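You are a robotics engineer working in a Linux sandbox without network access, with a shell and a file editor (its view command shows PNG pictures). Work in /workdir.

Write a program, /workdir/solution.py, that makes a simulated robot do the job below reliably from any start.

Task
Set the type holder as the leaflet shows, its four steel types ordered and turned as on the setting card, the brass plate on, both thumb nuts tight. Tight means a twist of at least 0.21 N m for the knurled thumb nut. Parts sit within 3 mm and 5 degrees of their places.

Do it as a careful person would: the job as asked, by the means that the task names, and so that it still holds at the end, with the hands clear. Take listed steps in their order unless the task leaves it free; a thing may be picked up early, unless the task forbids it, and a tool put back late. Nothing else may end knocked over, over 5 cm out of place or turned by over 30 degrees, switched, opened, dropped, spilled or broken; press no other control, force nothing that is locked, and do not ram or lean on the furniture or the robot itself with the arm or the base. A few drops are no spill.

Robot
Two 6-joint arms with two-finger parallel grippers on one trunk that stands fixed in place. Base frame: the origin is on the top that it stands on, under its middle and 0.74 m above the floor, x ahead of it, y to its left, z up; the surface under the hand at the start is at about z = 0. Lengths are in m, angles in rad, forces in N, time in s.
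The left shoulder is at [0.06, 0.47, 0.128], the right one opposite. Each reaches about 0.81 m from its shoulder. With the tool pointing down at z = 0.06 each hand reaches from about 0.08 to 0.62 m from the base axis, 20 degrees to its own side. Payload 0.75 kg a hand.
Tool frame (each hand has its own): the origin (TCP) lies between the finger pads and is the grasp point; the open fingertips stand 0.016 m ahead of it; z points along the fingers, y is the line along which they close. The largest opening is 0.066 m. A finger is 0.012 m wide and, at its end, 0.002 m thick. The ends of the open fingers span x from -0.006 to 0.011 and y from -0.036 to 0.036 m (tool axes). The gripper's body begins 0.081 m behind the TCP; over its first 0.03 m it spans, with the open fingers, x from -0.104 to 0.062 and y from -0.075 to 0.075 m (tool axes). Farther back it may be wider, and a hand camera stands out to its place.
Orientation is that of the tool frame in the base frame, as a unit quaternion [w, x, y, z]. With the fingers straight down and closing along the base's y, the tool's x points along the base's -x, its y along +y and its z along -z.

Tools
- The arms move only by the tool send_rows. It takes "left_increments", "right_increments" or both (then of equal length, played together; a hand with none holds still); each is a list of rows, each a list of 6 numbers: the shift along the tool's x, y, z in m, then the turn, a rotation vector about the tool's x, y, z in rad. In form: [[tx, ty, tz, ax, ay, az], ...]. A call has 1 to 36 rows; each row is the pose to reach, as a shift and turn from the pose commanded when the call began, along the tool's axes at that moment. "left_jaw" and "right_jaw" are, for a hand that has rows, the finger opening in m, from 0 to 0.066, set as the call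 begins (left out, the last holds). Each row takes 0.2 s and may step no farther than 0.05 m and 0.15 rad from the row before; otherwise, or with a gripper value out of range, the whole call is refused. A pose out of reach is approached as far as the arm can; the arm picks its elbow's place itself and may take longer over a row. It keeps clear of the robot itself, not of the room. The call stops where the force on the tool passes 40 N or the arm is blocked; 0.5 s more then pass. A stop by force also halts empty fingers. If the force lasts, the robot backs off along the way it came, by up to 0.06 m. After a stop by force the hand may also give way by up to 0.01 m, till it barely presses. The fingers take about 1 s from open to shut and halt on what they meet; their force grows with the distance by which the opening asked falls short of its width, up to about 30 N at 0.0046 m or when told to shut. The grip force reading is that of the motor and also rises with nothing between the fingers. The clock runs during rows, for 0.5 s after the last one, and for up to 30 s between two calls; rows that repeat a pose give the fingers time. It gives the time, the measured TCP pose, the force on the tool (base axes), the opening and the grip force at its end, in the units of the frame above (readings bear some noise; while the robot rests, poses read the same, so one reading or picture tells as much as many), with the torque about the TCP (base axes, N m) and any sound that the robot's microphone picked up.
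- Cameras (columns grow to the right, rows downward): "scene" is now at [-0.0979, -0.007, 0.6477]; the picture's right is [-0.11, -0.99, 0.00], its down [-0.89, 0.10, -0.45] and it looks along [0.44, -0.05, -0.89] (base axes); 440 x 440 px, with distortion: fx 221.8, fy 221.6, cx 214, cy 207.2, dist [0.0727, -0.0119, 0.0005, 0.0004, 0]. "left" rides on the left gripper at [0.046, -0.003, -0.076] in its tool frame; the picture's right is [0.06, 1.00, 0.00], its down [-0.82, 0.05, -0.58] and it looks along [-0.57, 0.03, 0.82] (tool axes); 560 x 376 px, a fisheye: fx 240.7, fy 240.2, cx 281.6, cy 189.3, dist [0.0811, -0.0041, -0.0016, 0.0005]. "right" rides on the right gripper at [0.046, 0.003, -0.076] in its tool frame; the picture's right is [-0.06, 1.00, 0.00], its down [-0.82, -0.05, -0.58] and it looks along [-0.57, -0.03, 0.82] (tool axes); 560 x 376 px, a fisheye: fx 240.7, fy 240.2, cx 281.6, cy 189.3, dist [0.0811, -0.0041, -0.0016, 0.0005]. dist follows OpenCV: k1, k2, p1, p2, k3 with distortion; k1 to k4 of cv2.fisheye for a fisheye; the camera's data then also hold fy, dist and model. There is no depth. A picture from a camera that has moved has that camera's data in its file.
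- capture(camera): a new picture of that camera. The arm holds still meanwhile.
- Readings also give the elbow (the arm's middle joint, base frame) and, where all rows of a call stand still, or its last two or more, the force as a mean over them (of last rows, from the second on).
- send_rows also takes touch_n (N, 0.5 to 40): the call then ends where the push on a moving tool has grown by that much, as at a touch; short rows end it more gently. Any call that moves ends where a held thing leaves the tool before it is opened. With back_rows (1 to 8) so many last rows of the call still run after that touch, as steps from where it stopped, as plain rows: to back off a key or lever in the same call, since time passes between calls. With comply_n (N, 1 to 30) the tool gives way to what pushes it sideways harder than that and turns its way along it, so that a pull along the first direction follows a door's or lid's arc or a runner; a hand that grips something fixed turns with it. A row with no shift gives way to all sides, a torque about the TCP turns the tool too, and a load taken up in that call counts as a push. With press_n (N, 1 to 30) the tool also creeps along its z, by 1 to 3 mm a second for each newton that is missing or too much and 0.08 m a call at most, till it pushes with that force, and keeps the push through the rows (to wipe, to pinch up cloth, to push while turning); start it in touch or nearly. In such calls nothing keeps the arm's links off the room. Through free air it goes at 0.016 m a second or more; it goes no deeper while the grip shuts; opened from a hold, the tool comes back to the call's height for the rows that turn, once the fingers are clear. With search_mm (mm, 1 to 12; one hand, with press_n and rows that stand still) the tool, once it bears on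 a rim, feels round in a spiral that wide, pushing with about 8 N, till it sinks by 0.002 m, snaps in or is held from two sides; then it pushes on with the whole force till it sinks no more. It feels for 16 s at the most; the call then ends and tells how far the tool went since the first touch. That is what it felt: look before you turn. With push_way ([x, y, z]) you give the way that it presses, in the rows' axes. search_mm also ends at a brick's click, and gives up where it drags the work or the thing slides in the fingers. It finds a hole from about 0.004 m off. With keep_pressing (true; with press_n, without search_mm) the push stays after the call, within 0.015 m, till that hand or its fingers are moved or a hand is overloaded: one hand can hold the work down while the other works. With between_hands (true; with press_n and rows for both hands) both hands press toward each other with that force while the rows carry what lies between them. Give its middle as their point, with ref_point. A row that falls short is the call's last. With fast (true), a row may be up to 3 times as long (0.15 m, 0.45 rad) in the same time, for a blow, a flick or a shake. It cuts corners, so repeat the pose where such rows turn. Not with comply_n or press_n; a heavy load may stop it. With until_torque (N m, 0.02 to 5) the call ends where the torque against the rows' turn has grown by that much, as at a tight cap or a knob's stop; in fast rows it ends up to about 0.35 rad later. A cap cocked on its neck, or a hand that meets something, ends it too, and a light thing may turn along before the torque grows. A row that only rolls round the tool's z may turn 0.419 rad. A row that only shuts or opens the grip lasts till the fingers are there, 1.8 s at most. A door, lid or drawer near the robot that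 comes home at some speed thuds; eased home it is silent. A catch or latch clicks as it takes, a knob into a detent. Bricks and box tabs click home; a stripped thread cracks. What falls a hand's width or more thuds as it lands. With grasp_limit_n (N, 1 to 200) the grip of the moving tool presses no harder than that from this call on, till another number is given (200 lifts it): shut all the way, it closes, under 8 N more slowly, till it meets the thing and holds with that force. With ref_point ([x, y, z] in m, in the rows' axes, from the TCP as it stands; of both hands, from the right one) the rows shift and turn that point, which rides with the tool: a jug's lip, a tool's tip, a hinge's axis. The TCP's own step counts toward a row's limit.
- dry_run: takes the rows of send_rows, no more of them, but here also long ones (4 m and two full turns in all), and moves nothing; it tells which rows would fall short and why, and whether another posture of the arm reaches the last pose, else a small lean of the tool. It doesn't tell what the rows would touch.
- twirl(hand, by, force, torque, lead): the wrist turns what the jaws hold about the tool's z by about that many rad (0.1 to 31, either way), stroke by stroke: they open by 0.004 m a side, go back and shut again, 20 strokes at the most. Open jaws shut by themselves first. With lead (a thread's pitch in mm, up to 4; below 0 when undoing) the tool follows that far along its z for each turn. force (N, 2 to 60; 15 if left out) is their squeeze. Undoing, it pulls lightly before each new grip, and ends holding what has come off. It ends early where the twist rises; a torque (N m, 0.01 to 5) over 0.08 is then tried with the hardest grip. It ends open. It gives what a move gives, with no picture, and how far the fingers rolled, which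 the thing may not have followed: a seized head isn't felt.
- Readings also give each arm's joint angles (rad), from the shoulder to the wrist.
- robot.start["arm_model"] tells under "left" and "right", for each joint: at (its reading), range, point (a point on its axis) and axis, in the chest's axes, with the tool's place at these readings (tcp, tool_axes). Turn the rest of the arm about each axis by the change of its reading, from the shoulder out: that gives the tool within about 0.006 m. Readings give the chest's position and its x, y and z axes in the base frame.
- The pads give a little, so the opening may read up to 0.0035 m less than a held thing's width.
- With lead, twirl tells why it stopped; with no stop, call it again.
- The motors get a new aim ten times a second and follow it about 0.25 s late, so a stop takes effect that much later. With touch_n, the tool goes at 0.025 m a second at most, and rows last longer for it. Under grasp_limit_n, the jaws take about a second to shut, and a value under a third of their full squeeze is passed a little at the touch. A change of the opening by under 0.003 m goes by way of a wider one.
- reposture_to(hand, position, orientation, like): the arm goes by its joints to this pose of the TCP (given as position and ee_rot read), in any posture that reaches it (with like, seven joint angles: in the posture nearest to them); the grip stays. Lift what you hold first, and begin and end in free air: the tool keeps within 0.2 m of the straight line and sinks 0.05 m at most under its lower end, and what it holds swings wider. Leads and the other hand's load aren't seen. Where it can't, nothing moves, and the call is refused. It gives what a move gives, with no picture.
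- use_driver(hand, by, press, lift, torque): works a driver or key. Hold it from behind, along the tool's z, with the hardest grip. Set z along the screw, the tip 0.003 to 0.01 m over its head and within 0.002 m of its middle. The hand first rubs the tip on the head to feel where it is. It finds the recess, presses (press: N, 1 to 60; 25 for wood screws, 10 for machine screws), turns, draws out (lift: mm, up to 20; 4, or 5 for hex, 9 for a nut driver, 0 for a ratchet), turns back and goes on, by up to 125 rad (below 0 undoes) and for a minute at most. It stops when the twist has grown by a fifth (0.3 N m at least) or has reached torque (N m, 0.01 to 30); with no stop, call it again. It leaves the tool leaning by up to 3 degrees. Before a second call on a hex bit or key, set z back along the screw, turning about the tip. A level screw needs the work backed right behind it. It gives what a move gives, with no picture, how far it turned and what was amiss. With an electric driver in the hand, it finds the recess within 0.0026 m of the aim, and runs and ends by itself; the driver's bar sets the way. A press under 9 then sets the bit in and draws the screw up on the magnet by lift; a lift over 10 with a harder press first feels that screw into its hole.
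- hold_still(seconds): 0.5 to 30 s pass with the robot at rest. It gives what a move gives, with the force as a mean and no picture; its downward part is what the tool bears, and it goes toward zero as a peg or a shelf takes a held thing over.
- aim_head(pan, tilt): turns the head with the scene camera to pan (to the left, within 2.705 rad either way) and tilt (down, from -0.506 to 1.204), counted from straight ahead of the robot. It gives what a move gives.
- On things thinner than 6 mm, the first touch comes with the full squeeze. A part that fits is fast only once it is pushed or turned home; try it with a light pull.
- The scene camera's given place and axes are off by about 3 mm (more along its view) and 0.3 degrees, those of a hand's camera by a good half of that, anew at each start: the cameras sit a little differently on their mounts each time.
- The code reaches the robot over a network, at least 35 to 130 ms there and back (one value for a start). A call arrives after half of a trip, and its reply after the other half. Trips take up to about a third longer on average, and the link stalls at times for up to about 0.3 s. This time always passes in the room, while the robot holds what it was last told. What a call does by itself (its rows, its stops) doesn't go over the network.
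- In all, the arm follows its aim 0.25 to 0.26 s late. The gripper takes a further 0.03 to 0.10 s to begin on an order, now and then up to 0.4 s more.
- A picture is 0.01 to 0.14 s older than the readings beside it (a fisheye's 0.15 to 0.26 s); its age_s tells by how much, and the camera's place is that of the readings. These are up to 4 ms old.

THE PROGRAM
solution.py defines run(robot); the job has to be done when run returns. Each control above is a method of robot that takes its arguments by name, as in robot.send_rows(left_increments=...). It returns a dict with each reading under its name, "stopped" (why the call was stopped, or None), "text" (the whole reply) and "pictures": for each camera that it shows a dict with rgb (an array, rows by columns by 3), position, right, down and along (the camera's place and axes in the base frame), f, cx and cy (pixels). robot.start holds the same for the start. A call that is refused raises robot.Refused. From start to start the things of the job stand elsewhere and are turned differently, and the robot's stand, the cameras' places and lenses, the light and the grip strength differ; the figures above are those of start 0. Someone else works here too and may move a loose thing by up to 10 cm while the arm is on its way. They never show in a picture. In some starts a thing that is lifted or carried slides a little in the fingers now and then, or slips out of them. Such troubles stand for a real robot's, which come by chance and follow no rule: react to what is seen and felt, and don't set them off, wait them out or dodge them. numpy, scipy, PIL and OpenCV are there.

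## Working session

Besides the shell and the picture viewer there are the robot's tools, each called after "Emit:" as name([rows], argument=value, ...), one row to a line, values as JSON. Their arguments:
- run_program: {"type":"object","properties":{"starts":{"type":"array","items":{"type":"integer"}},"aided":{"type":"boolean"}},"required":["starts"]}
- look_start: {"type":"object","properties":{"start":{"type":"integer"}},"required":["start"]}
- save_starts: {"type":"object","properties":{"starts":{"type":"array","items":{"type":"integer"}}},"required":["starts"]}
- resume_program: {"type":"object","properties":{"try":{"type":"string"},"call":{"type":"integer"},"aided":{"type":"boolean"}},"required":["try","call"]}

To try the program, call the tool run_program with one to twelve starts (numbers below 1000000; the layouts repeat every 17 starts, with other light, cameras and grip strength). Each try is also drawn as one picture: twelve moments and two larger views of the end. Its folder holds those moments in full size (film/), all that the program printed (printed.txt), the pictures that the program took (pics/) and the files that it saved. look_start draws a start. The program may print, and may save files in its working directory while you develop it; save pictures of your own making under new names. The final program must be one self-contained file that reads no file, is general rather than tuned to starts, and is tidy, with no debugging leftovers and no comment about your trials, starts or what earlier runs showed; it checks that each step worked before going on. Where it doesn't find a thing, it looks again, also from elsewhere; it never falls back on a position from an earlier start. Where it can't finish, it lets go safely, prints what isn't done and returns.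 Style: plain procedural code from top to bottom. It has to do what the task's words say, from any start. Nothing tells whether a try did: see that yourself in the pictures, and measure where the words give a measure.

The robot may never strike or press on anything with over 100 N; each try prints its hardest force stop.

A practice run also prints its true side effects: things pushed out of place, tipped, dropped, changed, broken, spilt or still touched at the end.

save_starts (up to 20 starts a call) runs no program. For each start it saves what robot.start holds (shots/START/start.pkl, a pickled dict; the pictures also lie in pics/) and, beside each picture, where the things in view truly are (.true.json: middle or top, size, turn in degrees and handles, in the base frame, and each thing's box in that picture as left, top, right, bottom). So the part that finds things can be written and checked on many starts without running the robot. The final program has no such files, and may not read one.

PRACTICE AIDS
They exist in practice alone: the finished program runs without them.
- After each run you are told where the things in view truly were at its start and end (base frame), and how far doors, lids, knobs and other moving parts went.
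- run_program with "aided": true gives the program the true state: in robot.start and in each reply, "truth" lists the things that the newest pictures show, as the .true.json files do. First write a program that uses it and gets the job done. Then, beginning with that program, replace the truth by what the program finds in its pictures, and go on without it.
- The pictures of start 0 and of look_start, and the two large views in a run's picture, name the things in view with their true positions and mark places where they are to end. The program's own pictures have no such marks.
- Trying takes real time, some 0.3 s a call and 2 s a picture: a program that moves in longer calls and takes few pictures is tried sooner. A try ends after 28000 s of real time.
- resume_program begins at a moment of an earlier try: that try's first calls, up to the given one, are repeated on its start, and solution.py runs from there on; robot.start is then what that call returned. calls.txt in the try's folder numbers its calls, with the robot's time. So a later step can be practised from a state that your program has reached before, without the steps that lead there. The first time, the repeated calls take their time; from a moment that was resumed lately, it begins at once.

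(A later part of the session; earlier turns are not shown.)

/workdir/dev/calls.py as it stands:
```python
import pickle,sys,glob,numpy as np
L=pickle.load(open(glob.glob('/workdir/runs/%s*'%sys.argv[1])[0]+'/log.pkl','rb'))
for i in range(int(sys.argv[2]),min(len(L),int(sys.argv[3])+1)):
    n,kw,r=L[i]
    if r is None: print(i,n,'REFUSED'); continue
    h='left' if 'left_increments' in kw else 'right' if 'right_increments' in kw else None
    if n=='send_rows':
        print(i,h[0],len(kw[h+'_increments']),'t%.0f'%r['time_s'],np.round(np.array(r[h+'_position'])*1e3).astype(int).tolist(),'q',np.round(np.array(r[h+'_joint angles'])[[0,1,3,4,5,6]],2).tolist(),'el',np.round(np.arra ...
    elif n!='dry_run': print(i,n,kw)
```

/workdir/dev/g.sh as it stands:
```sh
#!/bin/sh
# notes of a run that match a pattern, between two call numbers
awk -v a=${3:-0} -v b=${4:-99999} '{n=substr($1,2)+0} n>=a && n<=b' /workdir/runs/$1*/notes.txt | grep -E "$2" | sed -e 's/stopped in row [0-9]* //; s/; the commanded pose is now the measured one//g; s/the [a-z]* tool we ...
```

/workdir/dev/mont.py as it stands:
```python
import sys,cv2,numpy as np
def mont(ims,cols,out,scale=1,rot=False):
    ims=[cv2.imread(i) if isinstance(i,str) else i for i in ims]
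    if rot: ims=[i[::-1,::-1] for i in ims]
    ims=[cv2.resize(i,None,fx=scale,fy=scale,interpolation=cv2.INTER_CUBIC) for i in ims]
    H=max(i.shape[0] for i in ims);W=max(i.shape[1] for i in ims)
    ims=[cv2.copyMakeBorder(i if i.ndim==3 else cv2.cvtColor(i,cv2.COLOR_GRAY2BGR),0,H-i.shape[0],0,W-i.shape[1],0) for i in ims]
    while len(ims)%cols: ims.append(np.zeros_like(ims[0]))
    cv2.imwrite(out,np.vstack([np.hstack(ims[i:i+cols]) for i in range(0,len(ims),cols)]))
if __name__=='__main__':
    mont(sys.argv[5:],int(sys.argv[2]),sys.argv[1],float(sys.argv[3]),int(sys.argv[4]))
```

```bash
cd /workdir; cat src/60_finding* src/70_handling*
```

```text
# ---------------------------------------------------------------- finding things

HEAD_POSES = ((0.0, 1.1), (0.3, 0.95), (-0.3, 0.95))
REST = [(-0.023, 0.023, -0.068, 0.068, 0, 0.005), (-0.023, 0.023, -0.068, -0.054, 0, 0.014), (-0.023, 0.023, 0.054, 0.068, 0, 0.014)]


def scene_view(pan, tilt):
    for hand in HANDS:
        park(hand)
    if np.abs(np.subtract(state["reply"]["head pan, tilt"], (pan, tilt))).max() > 0.02:
        state["robot"].aim_head(pan=pan, tilt=tilt)
        state["reply"] = state["robot"].hold_still(seconds=0.5)
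    picture = state["robot"].capture(camera="scene")["pictures"]["scene"]
    arms = [corners_of([(-0.15, 0.12, y - 0.06, y + 0.06, 0, 0.45)]) for y in (state[hand]["point"][0][1] for hand in HANDS)]
    return blanked(view_of(picture, camera_of(picture)), arms)


def without_sheets(view):
    return blanked(view, hulls(solid for solid in state["fixed"] if solid[1][0][5] > 0.15))


def find_fixtures():
    """Finds the leaflet, the card, the holder, the tray and the plate on its rest with the scene camera."""
    wanted = dict(leaflet=((0.2, 0.6), (-0.45, 0.45), 0, np.arange(-0.5, 0.51, 0.1)),
                  card=((0.2, 0.6), (-0.45, 0.45), 0, np.arange(-0.5, 0.51, 0.1)),
                  holder=((0.05, 0.4), (-0.2, 0.3), 0, np.arange(-0.2, 0.21, 0.1)),
                  tray=((0.05, 0.4), (0.0, 0.5), 0, [-0.15, 0, 0.15]),
                  plate=((-0.05, 0.45), (-0.45, 0.2), REST[1][5], np.arange(-1.5, 1.6, 0.2)))
    for head_pose in HEAD_POSES:
        view = scene_view(*head_pose)
        for name in list(wanted):
            pose = search_table(without_sheets(view), name, *wanted[name])
            if pose is None:
                continue
            del wanted[name]
            state[name] = pose
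            if name in SHEETS:
                state["fixed"].append(sheet_solid(name, pose))
            elif name == "plate":
                state["things"].append(dict(name="plate", pose=pose))
                state["fixed"].append((levelled(pose, 0), REST))
            else:
                state["fixed"].append((pose, SHAPES[name]["boxes"]))
        if not wanted:
            break
    note("fixtures missing", list(wanted)) if wanted else 0
    if "holder" in wanted or "plate" in wanted:
        raise Trouble("the holder or the plate was not found")
    return view


def calibrate(hand):
    """Learns the arm's joint offsets from a look along the holder."""
    use(hand)
    holder, side = state["holder"], np.sign(state[hand]["point"][0][1])
    doubt = state[hand]["doubt"]
    for along, height in ((0.085, 0.15), (0.12, 0.19), (0.06, 0.2)):
        x, y, _ = apply(holder, (0, side * along, 0))
        travel(hand, within_reach(hand, tool_over(max(x, 0.14), y, height, -side * np.pi / 2)), jaw=OPEN)
        picture = state["robot"].capture(camera=hand)["pictures"][hand]
        measure_mount(hand, picture)
        view = hand_view(hand, picture)
        guesses = [holder @ upright(0, 0, z, yaw) for yaw in np.arange(-0.1, 0.11, 0.05) for z in (-0.008, 0, 0.008)]
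        seen = sighting(view, SHAPES["holder"], sweep(view, SHAPES["holder"], guesses, 0.036, 0.003, 4), FIXED, holder, (12, 8, 6, 4, 3, 2, 2))
        note("calibrate", hand, mm(step_between(holder, seen["pose"])), seen["score"])
        if seen["score"] > 0.5:
            learn(view, seen)
            state[hand]["doubt"] = doubt
            learn(view, sighting(view, SHAPES["holder"], [holder], FIXED, holder))
            return
    raise Trouble("the %s hand's camera did not find the holder" % hand)


def hover_over(spot, height, roll):
    """Takes the nearer hand over a spot, so that its camera sees what is there. Gives the hand, or None."""
    for lean in (0, 0.25, 0.5):
        for hand in sorted(HANDS, key=lambda hand: np.linalg.norm(spot[:2] - state[hand]["point"][0][:2])):
            yaw = bearing(hand, spot)
            for more in (0, 0.8, -0.8, 1.6, -1.6):
                axes = turn((0, 0, yaw)) @ turn((0, -lean, 0)) @ turn((0, 0, roll + more)) @ DOWN
                pose = frame(spot - height * axes[:, 2], axes)
                if posture(hand, pose, 0.05) is not None and clearance(apply(pose, gripper_points(OPEN)), solids()) > 0.02:
                    use(hand)
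                    route = free_route(hand, pose, OPEN)
                    if route:
                        follow(hand, route, OPEN)
                        return hand
    return None


def examine(view, spot, reach=0.022):
    """Notes the type or nut that a hand's picture shows near a spot."""
    view = blanked(view, hulls(solid for solid in solids() if solid[1][0][5] < 0.035 and distance(solid[0], frame(spot)) < 0.2), 0)
    seen = small_thing_at(view, spot, reach, ("fallen", "nut"))
    likeness, sign, pose = read_sign(view, spot, reach)
    if likeness > 0.78:
        seen = max(seen, dict(sighting(view, SHAPES[sign], [pose], LOOSE), kind=sign), key=lambda one: one["score"])
    note("examine", spot * 1e3, seen["kind"], seen["score"], sign, float(likeness))
    if seen["score"] > (0.52 if any(distance(pose, seen["pose"]) < 0.012 for pose in state["missed"]) and seen["kind"] not in SIGNS else 0.42):
        state["things"] = [thing for thing in state["things"] if thing["name"] != seen["kind"] or seen["kind"] not in SIGNS]
        state["things"].append(dict(name=seen["kind"], pose=levelled(learn(view, seen), spot[2])))


def look_at(spot, height=0.13, roll=0.0):
    hand = hover_over(spot, height, roll)
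    if hand:
        examine(snap(hand), spot)


def count(*names):
    return sum(thing["name"] in names for thing in state["things"] + state["done"])


def all_found():
    return count("fallen", *SIGNS) >= len(SIGNS) and count("nut") >= len(STUDS)


def find_small_things(view, height=0.13, roll=0.0):
    """Looks closely at each likely spot in a picture until all types and nuts are known."""
    clear = blanked(view, hulls(solids()), 0)
    spots = [small_thing_at(clear, spot, 0.024, ("type", "fallen", "nut")) for spot in busy_spots(view, hulls(solids()))[:12]]
    for seen in spots:
        spot = seen["pose"][:3, 3] * (1, 1, 0)
        if not all_found() and seen["score"] > 0.4 and clearance([spot + 0.01 * UP], solids()) > 0.004:
            look_at(spot, height, roll)


def find_plate(view):
    """Looks for the plate on its rest or on the table."""
    pose = search_table(without_sheets(view), "plate", (-0.05, 0.5), (-0.5, 0.4), 0.007, np.arange(-1.5, 1.6, 0.2))
    if pose is not None:
        on_rest = clearance([pose[:3, 3] * (1, 1, 0)], [(levelled(state["plate"], 0), REST)]) < 0.003
        state["things"].append(dict(name="plate", pose=levelled(pose, REST[1][5] * on_rest)))


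def loose(*names):
    return [thing for thing in state["things"] if thing["name"] in names]


def find(*names):
    """The loose things with these names. Where none is known, the table is searched, each time from elsewhere."""
    for attempt, head_pose in enumerate(HEAD_POSES):
        if loose(*names):
            break
        note("search", names, attempt)
        if attempt:
            state["things"] = loose("plate")
        view = scene_view(*head_pose)
        if not count("plate"):
            find_plate(view)
        if not all_found():
            find_small_things(view, (0.13, 0.11, 0.15)[attempt], (0, 0.7, -0.7)[attempt])
    if not loose(*names):
        raise Trouble("the %s was not found" % names[0])
    return loose(*names)


# ---------------------------------------------------------------- choosing grips

HOVER = 0.04
PLAY, LEAST_PLAY = 0.014, 0.008  # how much wider than a thing the fingers open
PAD = np.array([0.003, 0.0, 0.0128])  # where the fingers' ends bear, in the tool's axes


def width_of(thing, grip):
    if thing["name"] == "fallen" and apply(inverse(FALLEN) @ grip, PAD)[2] > HEAD[4] + 0.004:
        return 2 * HEAD[1]
    return dict(nut=2 * NUT_RADIUS, plate=2 * PLATE_BOX[1]).get(thing["name"], 2 * SHANK[1])


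def opening_for(thing, grip, tool):
    """How wide the fingers open around a thing: less where they are short of room."""
    width = width_of(thing, grip)
    room = clearance(apply(tool, gripper_points(width + PLAY)), solids(thing))
    return width + np.clip(PLAY + 2 * (room - 0.005), LEAST_PLAY, PLAY)


def grip_at(height, yaw, lean):
    return tool_over(0, 0, height, yaw) @ frame(axes=turn((0, lean, 0))) @ frame(-PAD)


def grips(name):
    """The ways to hold a thing, each as a cost and the tool's pose in the thing's axes."""
    leans = (0, 0.15, -0.15, 0.3, -0.3, 0.45, -0.45)
    if name == "nut":
        return [(abs(lean), grip_at(0.008, yaw, lean)) for yaw in np.arange(12) * np.pi / 6 for lean in (0, 0.25, -0.25, 0.5, -0.5)]
    if name == "plate":
        return [(abs(lean) + 40 * height, grip_at(height + 0.006 * abs(lean), yaw, lean))
                for yaw in (np.pi / 2, -np.pi / 2) for lean in leans for height in (0, 0.0045)]
    if name == "fallen":
        return [(cost, FALLEN @ grip_at(height, yaw, sense * lean)) for yaw, sense in ((0, -1), (np.pi, 1))
                for cost, height in ((0, 0.017), (0.3, 0.035)) for lean in (0.65, 0.92, 1.25, 1.57, 1.9)]
    return [(abs(lean), grip_at(0.021, yaw, lean)) for yaw in np.arange(4) * np.pi / 2 for lean in leans]


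def effort(hand, pose, opening, around):
    """How awkward a pose of the tool is, with the way down to it; endless where it won't do."""
    points = apply(pose, gripper_points(opening))
    if points[:, 2].min() < 0:
        return np.inf
    above = posture(hand, shifted(pose, HOVER * UP))
    if above is None or posture(hand, pose) is None:
        return np.inf
    room = clearance(np.vstack([points + z * UP for z in (0.004, 0.02, HOVER)]), around)
    if room < 0.003 or clearance(points[apply(inverse(pose), points)[:, 2] < -0.07], around) < 0.012:
        return np.inf
    return 40 * max(0, 0.015 - room) + max(0, 0.8 - above[2], above[2] - 2.4) + max(0, 0.7 - above[4]) + 0.04 * above[5] ** 2


def tried_before(hand, pose):
    """A cost for holds like those that have already failed in this step."""
    return sum(0.3 * np.exp(-3 * np.sum(step_between(other, pose)[3:] ** 2)) for used, other in state["tried"] if used == hand)


def holds(thing, pose, among=None):
    """The hands and grips that can hold a thing at a pose, the handiest first, each with its cost."""
    around = [solid for solid in solids(thing) if distance(solid[0], pose) < 0.45]
    if among is None:
        among = [(cost + tried_before(hand, pose @ grip), hand, grip) for hand in HANDS for cost, grip in grips(thing["name"])]
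    found = [(cost + effort(hand, pose @ grip, width_of(thing, grip) + LEAST_PLAY, around), hand, grip) for cost, hand, grip in among]
    return sorted((hold for hold in found if hold[0] < np.inf), key=lambda hold: hold[0])


def best_way(thing, sources, targets):
    """The cheapest of these holds that also works at one of the targets: its cost, hand and grip, and that target."""
    ways = sorted((hold + (target,) for target in targets for hold in holds(thing, target, sources)), key=lambda way: way[0])
    return next((way for way in ways if can_get_to(way[1], way[3] @ way[2])), None)


def free_poses(thing, near, least=0.025):
    """For place after place on the table, those near a point first, the poses that leave room around the thing."""
    around, points = solids(thing), shape_of(thing)["edges"][::9, :3]
    places = [np.array([x, y, 0]) for x in np.arange(0.09, 0.43, 0.03) for y in np.arange(-0.36, 0.37, 0.03)]
    places.sort(key=lambda place: np.linalg.norm(place[:2] - near[:2]) + 3 * max(0, 0.07 - clearance([place + 0.005 * UP], around)))
    for place in places:
        poses = [upright(*place, yaw) for yaw in np.arange(8) * np.pi / 4]
        poses = [pose for pose in poses if clearance(apply(pose, points), around) > least]
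        if poses:
            yield poses


def way_by_table(thing, sources, targets):
    """Like best_way, but to a place on the table from which another hold leads on to a target."""
    onward = sorted((hold for target in targets[:32] for hold in holds(thing, target)[:2]), key=lambda hold: hold[0])[:6]
    ways = []
    for poses in islice(free_poses(thing, np.array([0.22, 0])), 80):
        for pose in poses:
            first = onward and holds(thing, pose, sources)
            second = first and holds(thing, pose, onward)
            if second:
                ways.append((first[0][0] + second[0][0], first[0][1], first[0][2], pose))
        if len(ways) > 25:
            break
    return next((way for way in sorted(ways, key=lambda way: way[0]) if can_get_to(way[1], way[3] @ way[2])), None)


# ---------------------------------------------------------------- picking up and putting down

def forget(thing):
    state["things"] = [other for other in state["things"] if other is not thing]


def locate(hand, thing, reach):
    """Sees a loose thing anew from close by; it is forgotten where it is no longer there as it was."""
    view, pose, name = snap(hand), thing["pose"], thing["name"]
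    if name in SIGNS and reach > 0.01:
        starts = [read_sign(view, pose[:3, 3], reach, [name])[2]]
    else:
        starts = sweep(view, SHAPES[name], [pose @ upright(0, 0, 0, yaw) for yaw in (0, -0.06, 0.06)], reach, 0.0015, 2)
    seen = sighting(view, SHAPES[name], along_holes(starts) if name == "plate" else starts, LOOSE)
    note("locate", name, mm(step_between(pose, seen["pose"])), seen["score"])
    turned = name != "nut" and abs(wrap(yaw_of(seen["pose"]) - yaw_of(pose))) > 0.25
    if seen["score"] < 0.35 or turned:
        forget(thing)
        state["missed"].append(pose)
        raise Trouble("the %s is not where it was" % name)
    found = learn(view, seen)
    thing["pose"] = upright(*found[:2, 3], pose[2, 3], yaw_of(pose if name == "nut" else found))


def holding(hand):
    return state[hand]["held"] is not None and reading(hand, "grip_width") > 0.004


def see_hold(hand, floor=-1.0):
    """Measures how the held thing sits in the fingers, by what shows of it above a floor. Gives the picture's view."""
    thing = state[hand]["held"]
    if not holding(hand):
        raise Trouble("the %s has slipped out of the fingers" % thing["name"])
    view, before, form = snap(hand), thing["in_hand"], shape_of(thing)
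    own = dict(view, camera=state[hand]["mount"])
    form = dict(form, edges=form["edges"][apply(held_pose(hand), form["edges"][:, :3])[:, 2] > floor])
    axes, lever = before[:3, :3].T, before[:3, 3] - PAD
    slack = np.block([[axes, axes @ np.cross(np.eye(3), lever).T], [np.zeros((3, 3)), axes]]) * (0.003, 0.0005, 0.003, 0.012, 0.08, 0.012)
    nearby = [(0, 0, 0), (1, 0, 0), (-1, 0, 0), (0, 1.5, 0), (0, 0, 1.5), (0, 0, -1.5)]
    farther = [(x, z, tilt) for x in (-2, 0, 2) for z in (-1.5, 1.5, 3) for tilt in (-5, -2.5, 0, 2.5, 5)]
    needed = 0.3
    for steps, caution in ((nearby, 0.01), (farther, 0.003)):
        fits = [fit(own, form, nudged(before, slack @ (x, 0, z, 0, tilt, 0)), before, slack @ slack.T, (6, 4, 3, 2, 2)) for x, z, tilt in steps]
        pose, score, _ = max(fits, key=lambda result: result[1] - caution * np.sum(np.linalg.solve(slack, step_between(before, result[0])) ** 2))
        note("in hand", mm(step_between(before, pose)), score, "width", reading(hand, "grip_width") * 1e3)
        if score > needed:
            thing["in_hand"], needed = pose, score + 0.15
        if score > 0.47:
            break
    return view


def lift(hand):
    """Lifts what has just been gripped; a thing that lies close by an arm's foot is first drawn away from it."""
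    points = apply(held_pose(hand), shape_of(state[hand]["held"])["edges"][:, :3])
    for arm in HANDS:
        away = (points - state[arm]["point"][0]) * (1, 1, 0)
        missing = 0.11 - np.linalg.norm(away, axis=1).min()
        if missing > 0:
            move(hand, shifted(tool_pose(hand), missing * unit(away.mean(0)) + 0.005 * UP), stride=0.008)
    move(hand, shifted(tool_pose(hand), HOVER * UP), stride=0.01, rest=2)


def pick_up(thing, hand, grip):
    state["tried"].append((hand, thing["pose"] @ grip))
    use(hand)
    travel(hand, shifted(thing["pose"] @ grip, HOVER * UP), jaw=opening_for(thing, grip, thing["pose"] @ grip))
    locate(hand, thing, 0.02)
    settle(hand, shifted(thing["pose"] @ grip, 0.75 * HOVER * UP), 0.002, 1)
    settle(hand, thing["pose"] @ grip, 0.002, 2)
    move(hand, tool_pose(hand), rest=1)
    locate(hand, thing, 0.004)
    if settle(hand, thing["pose"] @ grip, 0.0015, 2) > 0.003 and settle(hand, thing["pose"] @ grip, 0.003, 3) > 0.005:
        raise Trouble("the fingers do not get around the %s" % thing["name"])
    slid = step_between(thing["pose"] @ grip, tool_pose(hand))
    thing.update(grip=grip, in_hand=inverse(nudged(grip, slid * (1, 0, 1, 0, 1, 0))))
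    forget(thing)
    width = set_jaw(hand, 0.0)
    note("shut", thing["name"], hand, mm(slid), width * 1e3, reading(hand, "grasp_force"))
    if not -0.004 < width - width_of(thing, grip) < 0.003:
        raise Trouble("the fingers did not close on the %s" % thing["name"])
    state[hand]["held"] = thing
    lift(hand)
    see_hold(hand)


def held_pose(hand):
    return tool_pose(hand) @ state[hand]["held"]["in_hand"]


def tool_for(hand, pose, height=0.0):
    """The tool's pose that puts the held thing at a pose, or that high above it."""
    return shifted(pose, height * UP) @ inverse(state[hand]["held"]["in_hand"])


def press_down(hand, force, rows=3, **options):
    stopped = send(hand, np.zeros((rows, 6)), press_n=force, push_way=(-tool_pose(hand)[2, :3]).tolist(), **options)
    note("press", force, options, stopped, [l for l in state["reply"]["text"].split("\n") if "since" in l or "sound" in l], reading(hand, "wrist_force"))
    state[hand]["lead"] = np.zeros(6)
    return stopped


def let_go(hand):
    thing, state[hand]["held"] = state[hand]["held"], None
    set_jaw(hand, opening_for(thing, thing["grip"], tool_pose(hand)) - 0.001)
    move(hand, shifted(tool_pose(hand), HOVER * UP), stride=0.01, rest=2)


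def grip_for(hand, pose):
    """The grip to go by in setting the held thing down: as it now sits in the fingers, else as it was taken."""
    thing = state[hand]["held"]
    now = inverse(thing["in_hand"])
    return now if holds(thing, shifted(pose, 0.003 * UP), [(0, hand, now)]) else thing["grip"]


def put_down(hand, pose):
    """Sets the held thing on the table; a fallen type that is stood up by this is read afresh."""
    thing = state[hand]["held"]
    travel(hand, shifted(pose @ grip_for(hand, pose), HOVER * UP))
    see_hold(hand)
    grip = grip_for(hand, pose)
    move(hand, shifted(pose @ grip, 0.008 * UP), stride=0.012)
    press_down(hand, 2, 8)
    note("put down", mm(step_between(pose, held_pose(hand))))
    rests = tool_pose(hand) @ inverse(grip)
    let_go(hand)
    if pose[2, 2] > 0.5:
        thing["pose"] = levelled(rests, pose[2, 3])
        state["things"].append(thing)
    else:
        look_at(apply(rests, FALLEN[:3, 3]) * (1, 1, 0))


def take(thing, targets):
    """Picks a thing up so that it can go to one of the targets, by way of the table if need be. Gives the hand and that target."""
    for _ in range(3):
        handy = holds(thing, thing["pose"])
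        for spare in (0.006, 0.0):
            sources = list(islice((hold for hold in handy if can_get_to(hold[1], thing["pose"] @ hold[2], spare)), 10))
            if sources:
                break
        else:
            raise Trouble("no hand can grip the %s" % thing["name"])
        way = best_way(thing, sources, targets)
        relay = None if way else way_by_table(thing, sources, targets)
        if not way and not relay:
            break
        _, hand, grip, target = way or relay
        note("take", thing["name"], hand, "direct" if way else "relay", (way or relay)[0], "lean %.2f" % np.arccos(-grip[2, 2]), thing["pose"][:3, 3] * 1e3, target[:3, 3] * 1e3, width_of(thing, grip) * 1e3)
        pick_up(thing, hand, grip)
        if way:
            return hand, target
        put_down(hand, target)
        state["tried"].pop()
    raise Trouble("no hand can bring the %s to its place" % thing["name"])


def stand_up(thing):
    """Stands a fallen type on its foot."""
    places = islice(free_poses(thing, np.array([0.2, 0.25 * np.sign(thing["pose"][1, 3])]), 0.038), 0, 24, 2)
    put_down(*take(thing, [pose @ inverse(FALLEN) for poses in places for pose in poses]))


def free_hand(hand):
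    """Gets a hand empty and clear after a step has gone wrong."""
    if not holding(hand):
        state[hand]["held"] = None
        if reading(hand, "grasp_force") > 5:
            set_jaw(hand, reading(hand, "grip_width") + PLAY)
    above = raised(hand, tool_pose(hand), 0.11)
    if above is not None and tool_pose(hand)[2, 3] < 0.1:
        move(hand, above, stride=0.01)
    thing = state[hand]["held"]
    if thing:
        roomy = clearance(apply(thing["pose"], shape_of(thing)["edges"][:, :3]), robot_solids()) > 0.01
        back = [[thing["pose"]]] if roomy and thing["pose"][2, 3] < POCKET_FLOOR else []
        for poses in chain(back, free_poses(thing, tool_pose(hand)[:3, 3])):
            way = best_way(thing, [(0, hand, thing["grip"])], [shifted(pose, 0.004 * UP) for pose in poses])
            if way:
                return put_down(hand, shifted(way[3], -0.004 * UP))
        raise Trouble("there is no room to put the %s down" % thing["name"])
```

```bash
cd /workdir; cat src/80_job*; cat build.sh; cat dev/rec.py
```

```text
# ---------------------------------------------------------------- setting things on the holder

def assembly():
    """The holder with what is set on it so far."""
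    parts = [moved(shape_of(thing), inverse(state["holder"]) @ thing["pose"]) for thing in state["done"]]
    for part, thing in zip(parts, state["done"]):
        part["edges"] = part["edges"][:0 if thing["name"] != "plate" else None]
    return joined(SHAPES["holder"], *parts)


def see_holder(view, reach, *others):
    """Corrects the arm's offsets by the holder in a hand's picture. Gives the corrected view."""
    hand, holder, form = view["hand"], state["holder"], assembly()
    held = state[hand]["held"]
    hiding = [(thing["pose"], shape_of(thing)["boxes"]) for thing in others] + ([(held_pose(hand), shape_of(held)["boxes"])] if held else [])
    clear = blanked(view, hulls(hiding))
    seen = sighting(clear, form, [holder] + sweep(clear, form, [holder], reach, 0.0012), FIXED, holder, (6, 4, 3, 2, 2))
    note("holder", mm(step_between(holder, seen["pose"])), seen["score"])
    if seen["score"] < 0.35:
        raise Trouble("the holder is not seen clearly")
    learn(view, seen)
    return view


def height_over(hand, seat):
    return held_pose(hand)[2, 3] - seat[2, 3]


def is_in(hand, seat, depth):
    """Whether the held thing is well below the rim, in the middle of its seat and upright."""
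    off = inverse(seat) @ held_pose(hand)
    return off[2, 3] < min(0.007, depth - 0.003) and np.hypot(*off[:2, 3]) < 0.004 and off[2, 2] > np.cos(0.14)


def fit_in(hand, seat, depth):
    """Brings the held thing over its seat, which lies that deep under a rim, and feels it in."""
    name = state[hand]["held"]["name"]
    travel(hand, tool_for(hand, seat, STUD_TOP + 0.012 - seat[2, 3]))
    see_holder(see_hold(hand), 0.012)
    for attempt in range(5):
        if posture(hand, tool_for(hand, seat), 0) is None or held_pose(hand)[2, 2] < np.cos(0.5):
            break
        settle(hand, tool_for(hand, seat, depth + 0.008), 0.001, 2)
        move(hand, tool_pose(hand), rest=1)
        see_holder(see_hold(hand), 0.004)
        note("off", mm(step_between(seat, held_pose(hand))))
        settle(hand, tool_for(hand, seat, depth + 0.004), 0.0008)
        note("settled", mm(step_between(seat, held_pose(hand))))
        move(hand, tool_for(hand, seat, depth - 0.006), stride=0.002)
        note("lowered", mm(step_between(seat, held_pose(hand))), reading(hand, "wrist_force"))
        if height_over(hand, seat) < depth - 0.003:
            move(hand, tool_for(hand, seat, -0.001), stride=0.003, rest=1)
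        elif name != "nut" or attempt % 2:
            press_down(hand, 6, search_mm=3 if name == "nut" else 4)
        note("after", mm(step_between(seat, held_pose(hand))), reading(hand, "wrist_force"))
        see_holder(see_hold(hand, BLOCK_TOP + 0.002), 0.004)
        note("seen after", mm(step_between(seat, held_pose(hand))))
        if is_in(hand, seat, depth):
            return
        move(hand, shifted(tool_pose(hand), (depth + 0.012 - height_over(hand, seat)) * UP), stride=0.005)
    raise Trouble("the %s does not go in" % name)


def seen_height(hand, thing):
    """How far a thing on the holder is seen to stand above its pose; None where it is not seen there."""
    view = see_holder(snap(hand), 0.005, thing)
    pose, own = thing["pose"], shape_of(thing)
    around = joined(SHAPES["holder"], *[moved(shape_of(other), inverse(state["holder"]) @ other["pose"]) for other in state["done"] if other is not thing])
    form = shape([own["edges"]], np.vstack([own["boxes"], moved(around, inverse(pose) @ state["holder"])["boxes"]]) if thing["name"] != "nut" else own["boxes"])
    doubt = np.diag([0.0006, 0.0006, 0.008, 0.01, 0.01, 0.02]) ** 2
    fits = [fit(view, form, shifted(pose, z * UP), pose, doubt) for z in np.arange(-0.002, 0.013, 0.002)]
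    found, score, _ = max(fits, key=lambda result: result[1])
    note("seated", thing["name"], mm(step_between(pose, found)), score)
    return found[2, 3] - pose[2, 3] if score > 0.3 else None


def set_on_holder(thing, seats, depth):
    """Sets a thing in one of these seats and sees that it stays there."""
    hand, seat = take(thing, seats)
    fit_in(hand, seat, depth)
    let_go(hand)
    thing["pose"] = seat
    height = seen_height(hand, thing)
    if height is None or height > 0.0045:
        if height is not None:
            state["things"].append(dict(thing, pose=shifted(seat, height * UP)))
        raise Trouble("the %s does not sit in its place" % thing["name"])
    state["done"].append(thing)


def set_type(sign):
    for _ in SIGNS:
        if find(sign, "fallen") and not loose(sign):
            stand_up(loose("fallen")[0])
    set_on_holder(find(sign)[0], [state["holder"] @ frame((0, POCKETS[sign], POCKET_FLOOR))], BLOCK_TOP - POCKET_FLOOR)


def set_plate():
    thing = find("plate")[0]
    flip = np.pi * (abs(wrap(yaw_of(thing["pose"]) - yaw_of(state["holder"]))) > np.pi / 2)
    thing["pose"] = thing["pose"] @ upright(0, 0, 0, flip)
    set_on_holder(thing, [state["holder"] @ frame((0, 0, PAD_TOP))], STUD_TOP - PAD_TOP)


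def set_nut(stud):
    place = apply(state["holder"], (0, stud, THREAD_START))
    thing = min(find("nut"), key=lambda nut: np.linalg.norm(nut["pose"][:3, 3] - place))
    set_on_holder(thing, [upright(*place, yaw) for yaw in np.arange(12) * np.pi / 6], STUD_TOP - THREAD_START)


# ---------------------------------------------------------------- tightening

NUT_SEAT = PAD_TOP + PLATE_BOX[5]
TURNING_JAW = 0.046
TWIST = 0.35  # N m beyond the wrist's own friction; the task asks for 0.21


def roll_of(hand):
    return roll_in(hand, read_angles(hand))


def roll_to(hand, angle, pace, **options):
    """Rolls the wrist alone, by that much a row. Gives why it stopped, or None."""
    before, by = read_angles(hand), angle - roll_of(hand)
    count, stopped = int(abs(by) / pace) + 1, None
    for rows in np.array_split(np.arange(count), count // 36 + 1):
        stopped = stopped or send(hand, [(0, 0, 0, 0, 0, by * (i + 1) / count) for i in range(len(rows))], **options)
    lead = np.clip(state[hand]["lead"] + before - read_angles(hand), -1.5 * DEAD_BAND, 1.5 * DEAD_BAND)
    state[hand]["lead"] = np.r_[lead[:5], 0] * (not stopped)
    return stopped


def free_rolls(hand, centre):
    """The longest run of wrist angles at which the gripper over a nut keeps clear of everything."""
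    points, runs = gripper_points(TURNING_JAW), [[]]
    for roll in np.arange(-2.7, 2.71, 0.15):
        pose = rolled(hand, centre, roll)
        if posture(hand, pose) is not None and clearance(apply(pose, points[points[:, 2] < -0.03]), solids()) > 0.018:
            runs[-1].append(roll)
        else:
            runs.append([])
    return max(runs, key=len)


def allowed_roll(hand, centre, rolls):
    """How far along these wrist angles the robot lets the hand roll."""
    while len(rolls) > 1 and objection(hand, [rolled(hand, centre, roll) for roll in rolls]):
        rolls = rolls[:max(1, len(rolls) - 2)]
    return rolls[-1]


def hand_over_nut(centre):
    """Takes the hand with the more room over a nut. Gives that hand and the wrist angles between which it can turn."""
    room = {hand: free_rolls(hand, centre) for hand in HANDS}
    hand = max(HANDS, key=lambda hand: min(len(room[hand]), 24) - 10 * [used for used, _ in state["tried"]].count(hand)
               - 20 * np.linalg.norm(tool_pose(hand)[:3, 3] - centre))
    rolls, middle = room[hand], len(room[hand]) // 2
    state["tried"].append((hand, frame(centre)))
    if len(rolls) < 6:
        raise Trouble("there is no room to turn the nut")
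    use(hand)
    travel(hand, rolled(hand, centre + HOVER * UP, rolls[middle]), TURNING_JAW)
    return hand, allowed_roll(hand, centre, rolls[middle::-1]), allowed_roll(hand, centre, rolls[middle:])


def twist_home(hand, end, friction):
    """Turns the gripped nut on in small steps while the twist rises. Tells whether it got to the full twist."""
    twists = [0.0]
    while roll_of(hand) < end and (len(twists) < 8 or twists[-1] > 0.1):
        send(hand, [(0, 0, 0, 0, 0, 0.035)] * 3)
        twists.append(reading(hand, "ft_torque")[2] - friction)
        note("twist", "%.3f" % roll_of(hand), twists[-1], reading(hand, "grip_width") * 1e3, tool_pose(hand)[:3, 3] * 1e3, [l for l in state["reply"]["text"].split("\n") if "heard" in l])
        if np.mean(twists[-2:]) > TWIST:
            return True
        if len(twists) > 30:
            raise Trouble("the fingers slip on the nut")
    return False


def tighten():
    """Runs the nut that was put on last down its stud, stroke by stroke, until it holds the twist."""
    nut = state["done"][-1]
    centre = np.r_[nut["pose"][:2, 3], NUT_SEAT + 0.023]
    hand, first, last = hand_over_nut(centre)
    note("rolls", hand, first, last)
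    frictions, turned, tight = [0.1], 0.0, False
    while not tight and turned < 60 and last - first > 0.7:
        if roll_to(hand, first, 0.3):
            raise Trouble("the open fingers met something")
        if not turned:
            move(hand, rolled(hand, centre + 0.015 * UP, first), rest=2)
            see_holder(snap(hand), 0.008)
        settle(hand, rolled(hand, centre, first), 0.0015, 2)
        if abs(set_jaw(hand, 0.0) - 2 * NUT_RADIUS + 0.0015) > 0.003:
            raise Trouble("the fingers did not close on the nut")
        while not tight and roll_of(hand) < last - 0.1:
            stopped = roll_to(hand, last, 0.08, until_torque=0.12)
            note("stroke", roll_of(hand), reading(hand, "ft_torque")[2], (tool_pose(hand)[:3, 3] - centre) * 1e3, reading(hand, "wrist_force"), stopped and stopped[:70])
            if not stopped:
                frictions.append(reading(hand, "ft_torque")[2])
                break
            if "torque" not in stopped:
                raise Trouble("turning the nut was stopped (%s)" % stopped)
            tight = twist_home(hand, last + 0.1, max(0.08, np.median(frictions)))
        turned += roll_of(hand) - first
        set_jaw(hand, TURNING_JAW)
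        move(hand, frame(centre + (HOVER if tight else 0.007) * UP, tool_pose(hand)[:3, :3]), stride=0.01, rest=2 * tight)
    note("tightened", tight, turned)
    seated = dict(nut, pose=levelled(nut["pose"], NUT_SEAT))
    height = seen_height(hand, seated) if tight else None
    if height is None or height > 0.0025:
        raise Trouble("the nut is not tight on the plate")
    nut.update(seated)


# ---------------------------------------------------------------- the job

def persist(step, *arguments):
    """Does a step; where it goes wrong, clears the hands and begins it anew. Tells whether it got done."""
    state["tried"] = []
    for attempt in range(8):
        try:
            if attempt:
                for hand in HANDS:
                    free_hand(hand)
            step(*arguments)
            return True
        except Trouble as trouble:
            note("TROUBLE", trouble)
            print("Trouble: %s." % trouble)
    return False


def prepare():
    state.update(fixed=robot_solids(), things=[])
    view = find_fixtures()
    for hand in HANDS[::-1]:
        calibrate(hand)
    find_small_things(view)


def withdraw():
    for hand in HANDS:
        free_hand(hand)
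    for hand in HANDS:
        park(hand)


def run(robot):
    cv2.setNumThreads(1)
    state.update(robot=robot, reply=robot.start, fixed=[], things=[], done=[], missed=[])
    for hand in HANDS:
        set_up_arm(hand)
        set_up_camera(hand)
    steps = [("finding the parts", prepare)] + [("setting the type " + sign, set_type, sign) for sign in SIGNS]
    steps.append(("putting the plate on", set_plate))
    for stud, side in zip(STUDS, ("right", "left")):
        steps += [("putting the %s nut on" % side, set_nut, stud), ("tightening the %s nut" % side, tighten)]
    while steps and persist(*steps[0][1:]):
        steps.pop(0)
    if not persist(withdraw):
        steps.append(("taking the hands away",))
    print("Not done: %s." % ", ".join(step[0] for step in steps) if steps else "Done.")


#!/bin/sh
# dev: with notes and a log; final: without
cd /workdir
if [ "$1" = final ]; then cat src/*.py | grep -v '^ *note(' > solution.py; else cat src/*.py dev/rec.py $2 > solution.py; fi
python3 -m py_compile solution.py


import pickle, time, traceback
class Rec:
    def __init__(s,robot):
        s._r=robot; s.start=robot.start; s.Refused=robot.Refused; s.log=[('start',{},robot.start)]; s.f=open('notes.txt','w')
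    def __getattr__(s,n):
        f=getattr(s._r,n)
        def g(**kw):
            try: r=f(**kw)
            except s.Refused as e: s.log.append((n,kw,None)); note('REFUSED',n,str(e)[:200]); raise
            s.log.append((n,kw,r)); return r
        return g
    def dump(s): pickle.dump(s.log,open('log.pkl','wb'))
def note(*a):
    R=state['robot']; np.set_printoptions(precision=1,suppress=True,linewidth=200)
    print('#%d'%(len(R.log)-1),*[('%.2f'%x if isinstance(x,float) else x) for x in a],file=R.f,flush=True)
def mm(step): return np.r_[step[:3]*1e3,np.degrees(step[3:])]
_run=run
def run(robot):
    robot=Rec(robot)
    try: _run(robot)
    except Exception: print(traceback.format_exc()[-700:])
    finally: robot.dump()
```

```bash
cd /workdir; dev/g.sh 019_start59 '.' 100 175 200 | grep -v "dry run"; python3 dev/calls.py 019_start59 120 146 e
```

```text
#102 locate 4 [0.3 -0.1 0.3 0.1 -0.1 0.1] 0.70
#103 shut 4 left [-1. 0.1 -0.6 0.4 -0.2 0.3] 17.30 29.90
#105 in hand [0. 1.2 0.2 0.7 0. -0. ] 0.70 width 17.30
#108 TROUBLE the left arm was stopped on its way ((left hand): the held thing left the tool)
#118 take fallen left direct 1.07 lean 0.65 [132.5 345.8 0. ] [210. 249. 20.] 12.60
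#122 locate fallen [0.5 0.4 -0.3 0.2 0. 0.2] 0.62
#126 locate fallen [-0.9 -0.6 0.4 0.2 0.1 0.5] 0.64
#127 shut fallen left [0.5 -0.5 -0.1 -0.1 0.3 0.3] 12.20 30.50
#129 in hand [-0.2 0.1 -0.7 0. 0.4 -0.1] 0.60 width 12.20
#134 in hand [0. -0. 0.1 0. 0.5 -0. ] 0.54 width 12.20
#136 press 2 {} None [] [1.0, -0.9, 5.6]
#136 put down [15.7 -0.4 -1. -0.2 -0.3 0.2]
#143 examine [210.4 241.2 0. ] fallen 0.41 7 0.70
#143 search ('4', 'fallen') 0
#150 examine [199.2 274. -0. ] fallen 0.72 4 0.65
#154 examine [185.5 247.3 0. ] fallen 0.77 7 0.73
#165 take fallen left relay 0.58 lean 0.00 [212.7 275.1 -0. ] [270. 30. 0.] 18.00
#169 locate fallen [0.8 0.4 0.6 -0.2 -0.1 -0.6] 0.66
#173 locate fallen [0.5 0. 0.2 0. -0.3 0.7] 0.68
#174 shut fallen left [0. 1.2 -0.7 0.1 0.3 0.4] 17.10 30.00
120 l 17 t137 [154, 343, 138] q [0.66, -0.24, 2.26, 0.22, 1.69, -2.85] el [49, 480, 432] F [3, -4, -1] w14.1  
121 l 6 t139 [152, 340, 57] q [0.68, -0.04, 2.39, 0.22, 1.39, -2.9] el [96, 439, 428] F [0, 0, 2] w20.8  
122 capture {'camera': 'left'}
123 l 2 t140 [154, 340, 46] q [0.67, -0.0, 2.4, 0.23, 1.34, -2.91] el [109, 434, 428] F [1, 0, 3] w20.8  
124 l 3 t141 [154, 340, 18] q [0.67, 0.08, 2.43, 0.23, 1.22, -2.93] el [122, 420, 423] F [0, 0, 2] w20.8  
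125 l 2 t142 [154, 340, 18] q [0.67, 0.08, 2.43, 0.23, 1.22, -2.93] el [122, 420, 423] F [-1, 0, 2] w20.8  
126 capture {'camera': 'left'}
127 l 2 t144 [153, 340, 18] q [0.67, 0.08, 2.43, 0.23, 1.22, -2.93] el [128, 419, 421] F [-1, 0, 2] w12.2  
128 l 7 t146 [156, 339, 58] q [0.67, -0.04, 2.38, 0.22, 1.38, -2.9] el [96, 441, 428] F [0, 1, -4] w12.2  
129 capture {'camera': 'left'}
131 l 3 t147 [156, 339, 135] q [0.67, -0.22, 2.26, 0.22, 1.67, -2.83] el [52, 474, 432] F [1, 0, -4] w12.2  
132 l 23 t153 [213, 228, 134] q [1.21, 0.35, 1.68, -0.32, 1.97, -0.38] el [116, 319, 388] F [-2, 5, -1] w12.2  
133 l 5 t154 [212, 229, 79] q [1.21, 0.44, 1.74, -0.3, 1.82, -0.32] el [125, 301, 376] F [1, 0, 0] w12.2  
134 capture {'camera': 'left'}
135 l 4 t156 [212, 228, 54] q [1.22, 0.49, 1.76, -0.3, 1.76, -0.3] el [126, 286, 365] F [0, -2, 18] w12.2  
136 l 8 t158 [212, 229, 54] q [1.22, 0.49, 1.76, -0.31, 1.76, -0.3] el [126, 286, 365] F [1, -1, 6] w12.2  
137 l 2 t160 [212, 229, 54] q [1.22, 0.49, 1.76, -0.3, 1.76, -0.3] el [126, 286, 365] F [0, -1, 0] w25.0  
138 l 7 t162 [212, 231, 89] q [1.22, 0.42, 1.74, -0.31, 1.86, -0.32] el [122, 302, 377] F [1, 0, -3] w25.0  
140 l 3 t163 [212, 230, 137] q [1.22, 0.35, 1.69, -0.33, 1.98, -0.37] el [116, 321, 389] F [0, 0, -2] w25.0  
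141 l 12 t166 [211, 242, 141] q [0.99, -0.25, 2.14, -0.0, 1.23, -0.02] el [52, 483, 433] F [2, -4, 1] w50.3  
142 l 3 t168 [212, 241, 127] q [0.98, -0.23, 2.16, -0.0, 1.18, -0.02] el [51, 476, 433] F [0, 0, 2] w50.3  
143 capture {'camera': 'left'}
145 l 13 t172 [219, 473, 299] q [-0.04, -0.65, 1.9, 0.01, 1.85, -0.04] el [-72, 464, 404] F [-2, -1, -3] w50.3  
146 capture {'camera': 'scene'}
```

```bash
cd /workdir; cat dev/calls.py dev/pics.py dev/g.sh dev/ed.py dev/play.py dev/lib.py; ls runs/019_start59 runs/019_start59/film
```

```text
import pickle,sys,glob,numpy as np
L=pickle.load(open(glob.glob('/workdir/runs/%s*'%sys.argv[1])[0]+'/log.pkl','rb'))
for i in range(int(sys.argv[2]),min(len(L),int(sys.argv[3])+1)):
    n,kw,r=L[i]
    if r is None: print(i,n,'REFUSED'); continue
    h='left' if 'left_increments' in kw else 'right' if 'right_increments' in kw else None
    if n=='send_rows':
        print(i,h[0],len(kw[h+'_increments']),'t%.0f'%r['time_s'],np.round(np.array(r[h+'_position'])*1e3).astype(int).tolist(),'q',np.round(np.array(r[h+'_joint angles'])[[0,1,3,4,5,6]],2).tolist(),'el',np.round(np.array(r[h+'_elbow'])*1e3).astype(int).tolist() if len(sys.argv)>4 else '','F',np.round(r[h+'_wrist_force']).astype(int).tolist(),'w%.1f'%(r[h+'_grip_width']*1e3),(r['stopped'] or '')[8:75],[l[:140] for l in r['text'].split('\n') if 'short' in l or 'heard' in l] or '')
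    elif n!='dry_run': print(i,n,kw)
import pickle,sys,glob,numpy as np,cv2
sys.path.insert(0,'/workdir/dev')
from mont import mont
L=pickle.load(open(glob.glob('/workdir/runs/%s*'%sys.argv[1])[0]+'/log.pkl','rb'))
ims=[]
for i in map(int,sys.argv[2:]):
    n,kw,r=L[i]; c=kw.get('camera','scene'); im=r['pictures'][c]['rgb'][:,:,::-1]
    im=(255*(im/255.)**0.7).astype(np.uint8)
    im=im.copy() if c=='scene' else im[::-1,::-1].copy()
    cv2.putText(im,str(i),(5,18),0,0.6,(0,0,255),2); ims.append(im)
mont(ims,2 if len(ims)<5 else 3,'/workdir/v/a.png')
#!/bin/sh
# notes of a run that match a pattern, between two call numbers
awk -v a=${3:-0} -v b=${4:-99999} '{n=substr($1,2)+0} n>=a && n<=b' /workdir/runs/$1*/notes.txt | grep -E "$2" | sed -e 's/stopped in row [0-9]* //; s/; the commanded pose is now the measured one//g; s/the [a-z]* tool went since the first touch/went/; s/it sank and bears again, or is held from two sides/SANK/; s/  */ /g; s/\[ /[/g' | cut -c1-${5:-170}
import re
def sub(f,a,b,n=1):
    s=open('/workdir/src/'+f).read(); assert s.count(a)>=1,(f,a); open('/workdir/src/'+f,'w').write(s.replace(a,b) if n==0 else s.replace(a,b,n))
def fn(f,name,new):
    s=open('/workdir/src/'+f).read()
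    m=re.search(r'^def %s\([^\n]*\n(?:(?:[ \t][^\n]*)?\n)*'%name,s,re.M); assert m,name
    open('/workdir/src/'+f,'w').write(s[:m.start()]+(new.strip('\n')+'\n\n\n' if new else '')+s[m.end():])
"""Replays a try's log through that try's own solution.py (or the present sources), keeping every sighting."""
import sys,os,glob,pickle,io
sys.path.insert(0,'/workdir/dev')
_lib=open('/workdir/dev/lib.py').read()
class End(BaseException): pass
class Player:
    class Refused(Exception): pass
    def __init__(s,log,upto): s.L=log; s.start=log[0][2]; s.i=0; s.upto=upto; s.log=[log[0]]; s.f=io.StringIO()
    def __getattr__(s,n):
        def g(**kw):
            if s.i>=s.upto or s.i+1>=len(s.L): raise End('end')
            if s.L[s.i+1][0]!=n: raise End('mismatch at %d: %s vs %s'%(s.i+1,n,s.L[s.i+1][0]))
            s.i+=1; s.log.append(s.L[s.i])
            if s.L[s.i][2] is None: raise s.Refused()
            return s.L[s.i][2]
        return g
    def dump(s): pass
def play(run,upto=10**9,fresh=False,patch=''):
    d=glob.glob(f'/workdir/runs/{run}*')[0]; G=globals()
    exec(_lib.replace("if f<os.environ.get('UPTO','9')","if False"). replace("cv2.setNumThreads(1)","import cv2,numpy as np; cv2.setNumThreads(1)"),G)
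    exec(compile(open('/workdir/solution.py' if fresh else d+'/solution.py').read(),'solution','exec'),G)
    exec(patch,G)
    G['L']=L=pickle.load(open(d+'/log.pkl','rb')); P=G['P']=Player(L,upto); G['Rec']=lambda r:r; G['S']=S=[]
    f0=G['fit']
    def fit(view,form,pose,expected,doubt,*a,**k):
        r=f0(view,form,pose,expected,doubt,*a,**k)
        name=[n for n,s in SHAPES.items() if s is form]
        S.append(dict(i=P.i,view={k:v for k,v in view.items() if k in('rgb','mask','camera','model','dist','f','fy','cx','cy','hand')},form=form,name=name[0] if name else '?',start=pose,expected=expected,pose=r[0],score=r[1])); return r
    G['fit']=fit
    try: G['run'](P)
    except End as e: print(e)
def show(calls,out='/workdir/v/a.png',cols=4,scale=3,box=60,best=True,names=None,**kw):
    ims=[]
    for i in calls:
        ss=[s for s in S if s['i']==i and (names is None or s['name'] in names)]
        if best: ss=[max([s for s in ss if s['name']==n],key=lambda s:s['score']) for n in dict.fromkeys(s['name'] for s in ss)]
        ims+=[overlay(s['view'],[(s['form'],s['pose'])],scale,box,'%d %s %.2f'%(i,s['name'],s['score']),**kw) for s in ss]
    mont(ims,cols,out)
import sys,os,json,time; sys.path.insert(0,'/workdir/dev')
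for f in sorted(os.listdir('/workdir/src')):
    if f<os.environ.get('UPTO','9'): exec(compile(open('/workdir/src/'+f).read(),f,'exec'))
from logs import *
from mont import mont
from crop import crop
cv2.setNumThreads(1)
np.set_printoptions(precision=4,suppress=True,linewidth=180)
def overlay(view,items,scale=3,box=None,label=None,pad=15,gamma=0.8,showmask=False,dot=16):
    im=view['rgb'][:,:,::-1].copy()
    if showmask: im[view['mask']==0]=im[view['mask']==0]//2+np.array([60,0,0],np.uint8)
    outs=[outline(view,m,p) for m,p in items]
    outs=[[a[view['mask'][nearest(view,o[1])]>0] for a in o] for o in outs]
    if box is None:
        allp=np.vstack([o[1] for o in outs]+[np.zeros((0,2))])
        if not len(allp): allp=np.array([[280,188.]])
        box=(int(allp[:,0].min()-pad),int(allp[:,1].min()-pad),int(allp[:,0].max()+pad),int(allp[:,1].max()+pad))
    elif isinstance(box,str): box=(0,0,im.shape[1],im.shape[0])
    elif np.isscalar(box):
        c=outs[0][1].mean(0) if len(outs[0][1]) else np.array([280,188]); c=c.astype(int); box=(c[0]-box,c[1]-box,c[0]+box,c[1]+box)
    o=crop(im,*box,scale,grid=False,gamma=gamma)
    for e,px,n in outs:
        for ee,q in zip(e,px):
            c={0:(0,255,255),1:(0,255,0),-1:(255,120,0)}[int(ee[12])]
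            if dot: cv2.circle(o,(int((q[0]-box[0])*scale*16),int((q[1]-box[1])*scale*16)),dot,c,-1,cv2.LINE_AA,4)
    if view['model']=='fisheye': o=o[::-1,::-1].copy()
    if label is not None: cv2.putText(o,str(label),(3,14),0,0.5,(0,0,255),2)
    return o
def truth_of(s):
    T={}
    for c in ('scene','left','right'):
        for t in json.load(open(f'/workdir/shots/{s%17}/pics/000_{c}.true.json'))['things']: T.setdefault((t['name'],tuple(t['centre'])),t)
    T=list(T.values()); g=lambda n:[t for t in T if n in t['name']]
    P=lambda t,z=0:upright(*t['centre'][:2],z,np.radians(t['yaw']+90))
    p=g('plate')[0]['centre']
    return dict(types=[P(t) for t in g('steel')],lying=[t['centre'][2]<.015 for t in g('steel')],nuts=[P(t) for t in g('nut')],plate=P(g('plate')[0],.014),card=P(g('card')[0]),leaflet=P(g('leaflet')[0]),
                holder=upright(round((p[0]+.037)*20)/20,round((p[1]+.26+.03)*20)/20-.03,0,0))
def param_fit(make,d,items,free,reaches,sig=0.003):
    # items: [view, pose, expected, doubt]
    d=dict(d); d0=dict(d)
    for reach in reaches:
        m=make(d); E=m['edges']; m2=dict(m,edges=np.c_[E,np.arange(len(E))])
        ms=[make(dict(d,**{k:d[k]+1e-7}))['edges'] for k in free]; D=np.array([(e[:,:3]-E[:,:3])/1e-7 if len(e)==len(E) else 0*E[:,:3] for e in ms]); n=len(free); blocks=[]
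        for v,pose,exp,doubt in items:
            e,px,nr=outline(v,m2,pose); k=v['mask'][nearest(v,px)]>0; e,px,nr=e[k],px[k],nr[k]
            o,pw=match(v,e,px,nr,reach)
            push=np.array([((project(v,e[:,:3]+1e-5*a,pose)-px)*nr).sum(1) for a in np.eye(3)]).T/1e-5
            Pi=np.linalg.inv(doubt)
            blocks.append((-o,np.c_[push,np.cross(e[:,:3],push)],(D[:,e[:,15].astype(int)]*push).sum(2).T,pw*e[:,14],Pi@step_between(exp,pose),Pi,e[:,14].sum()))
        sd=np.zeros(n); sp=np.zeros((len(items),6))
        for sc in (.6,.4,.3,.3):
            A=np.eye(n)/sig**2; bb=np.array([d[k]-d0[k] for k in free])/sig**2; st=[]
            for i,(r,jp,jd,w,pull,Pi,_) in enumerate(blocks):
                w=w/(1+((r+jp@sp[i]+jd@sd)/(sc*reach))**2)**2
                Hp=(jp.T*w)@jp+Pi; Hx=(jp.T*w)@jd; gp=(jp.T*w)@r+pull; Hi=np.linalg.inv(Hp)
                A+=(jd.T*w)@jd-Hx.T@Hi@Hx; bb+=(jd.T*w)@r-Hx.T@Hi@gp; st.append((Hi,Hx,gp))
            sd=-np.linalg.solve(A,bb); sp=np.array([-Hi@(gp+Hx@sd) for Hi,Hx,gp in st])
        for k,s in zip(free,sd): d[k]+=s
        for it,s in zip(items,sp): it[1]=nudged(it[1],s)
    print('score',round(np.mean([(w*np.exp(-(r+jp@s+jd@sd)**2)).sum()/t for (r,jp,jd,w,_,_,t),s in zip(blocks,sp)]),3),{k:round(float(v)*1000,2) for k,v in d.items() if k in free})
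    return d
def spread(*s): return np.diag(np.array(s,float)**2)
if 'note' not in globals():
    note=lambda *a:print(*a) if os.environ.get('NOTE') else 0
    def mm(step): return np.r_[step[:3]*1e3,np.degrees(step[3:])]
runs/019_start59:
calls.txt
film
film.png
log.pkl
notes.txt
pics
printed.txt
solution.py

runs/019_start59/film:
00_0s.png
01_48s.png
02_83s.png
03_137s.png
04_221s.png
05_361s.png
06_497s.png
07_746s.png
08_840s.png
09_1039s.png
10_1212s.png
11_1488s.png
```

```bash
cd /workdir; dev/g.sh 019_start59 'fixtures|calibrate|examine' 0 60 200; grep -l "fixtures missing" runs/01[6-9]*/notes.txt; grep -h "fixtures missing" runs/01[6-9]*/notes.txt; python3 dev/pics.py 019_start59 134 143 146 150
```

```text
#10 calibrate right [-0.7 10.9 -3.6 1.5 -3.3 3.5] 0.69
#15 calibrate left [0.8 -7.4 1.8 -1.2 -1. -1.5] 0.73
#19 examine [215. 202. 0.] 4 0.61 4 0.88
#23 examine [169.1 268.2 0. ] K 0.68 K 0.90
#27 examine [131.5 348.1 0. ] fallen 0.54 7 0.72
#33 examine [208.2 -45.5 -0. ] 3 0.66 3 0.96
#37 examine [234.5 -157.2 0. ] nut 0.57 7 0.69
#43 examine [168.2 146.6 0. ] nut 0.73 7 0.70
```

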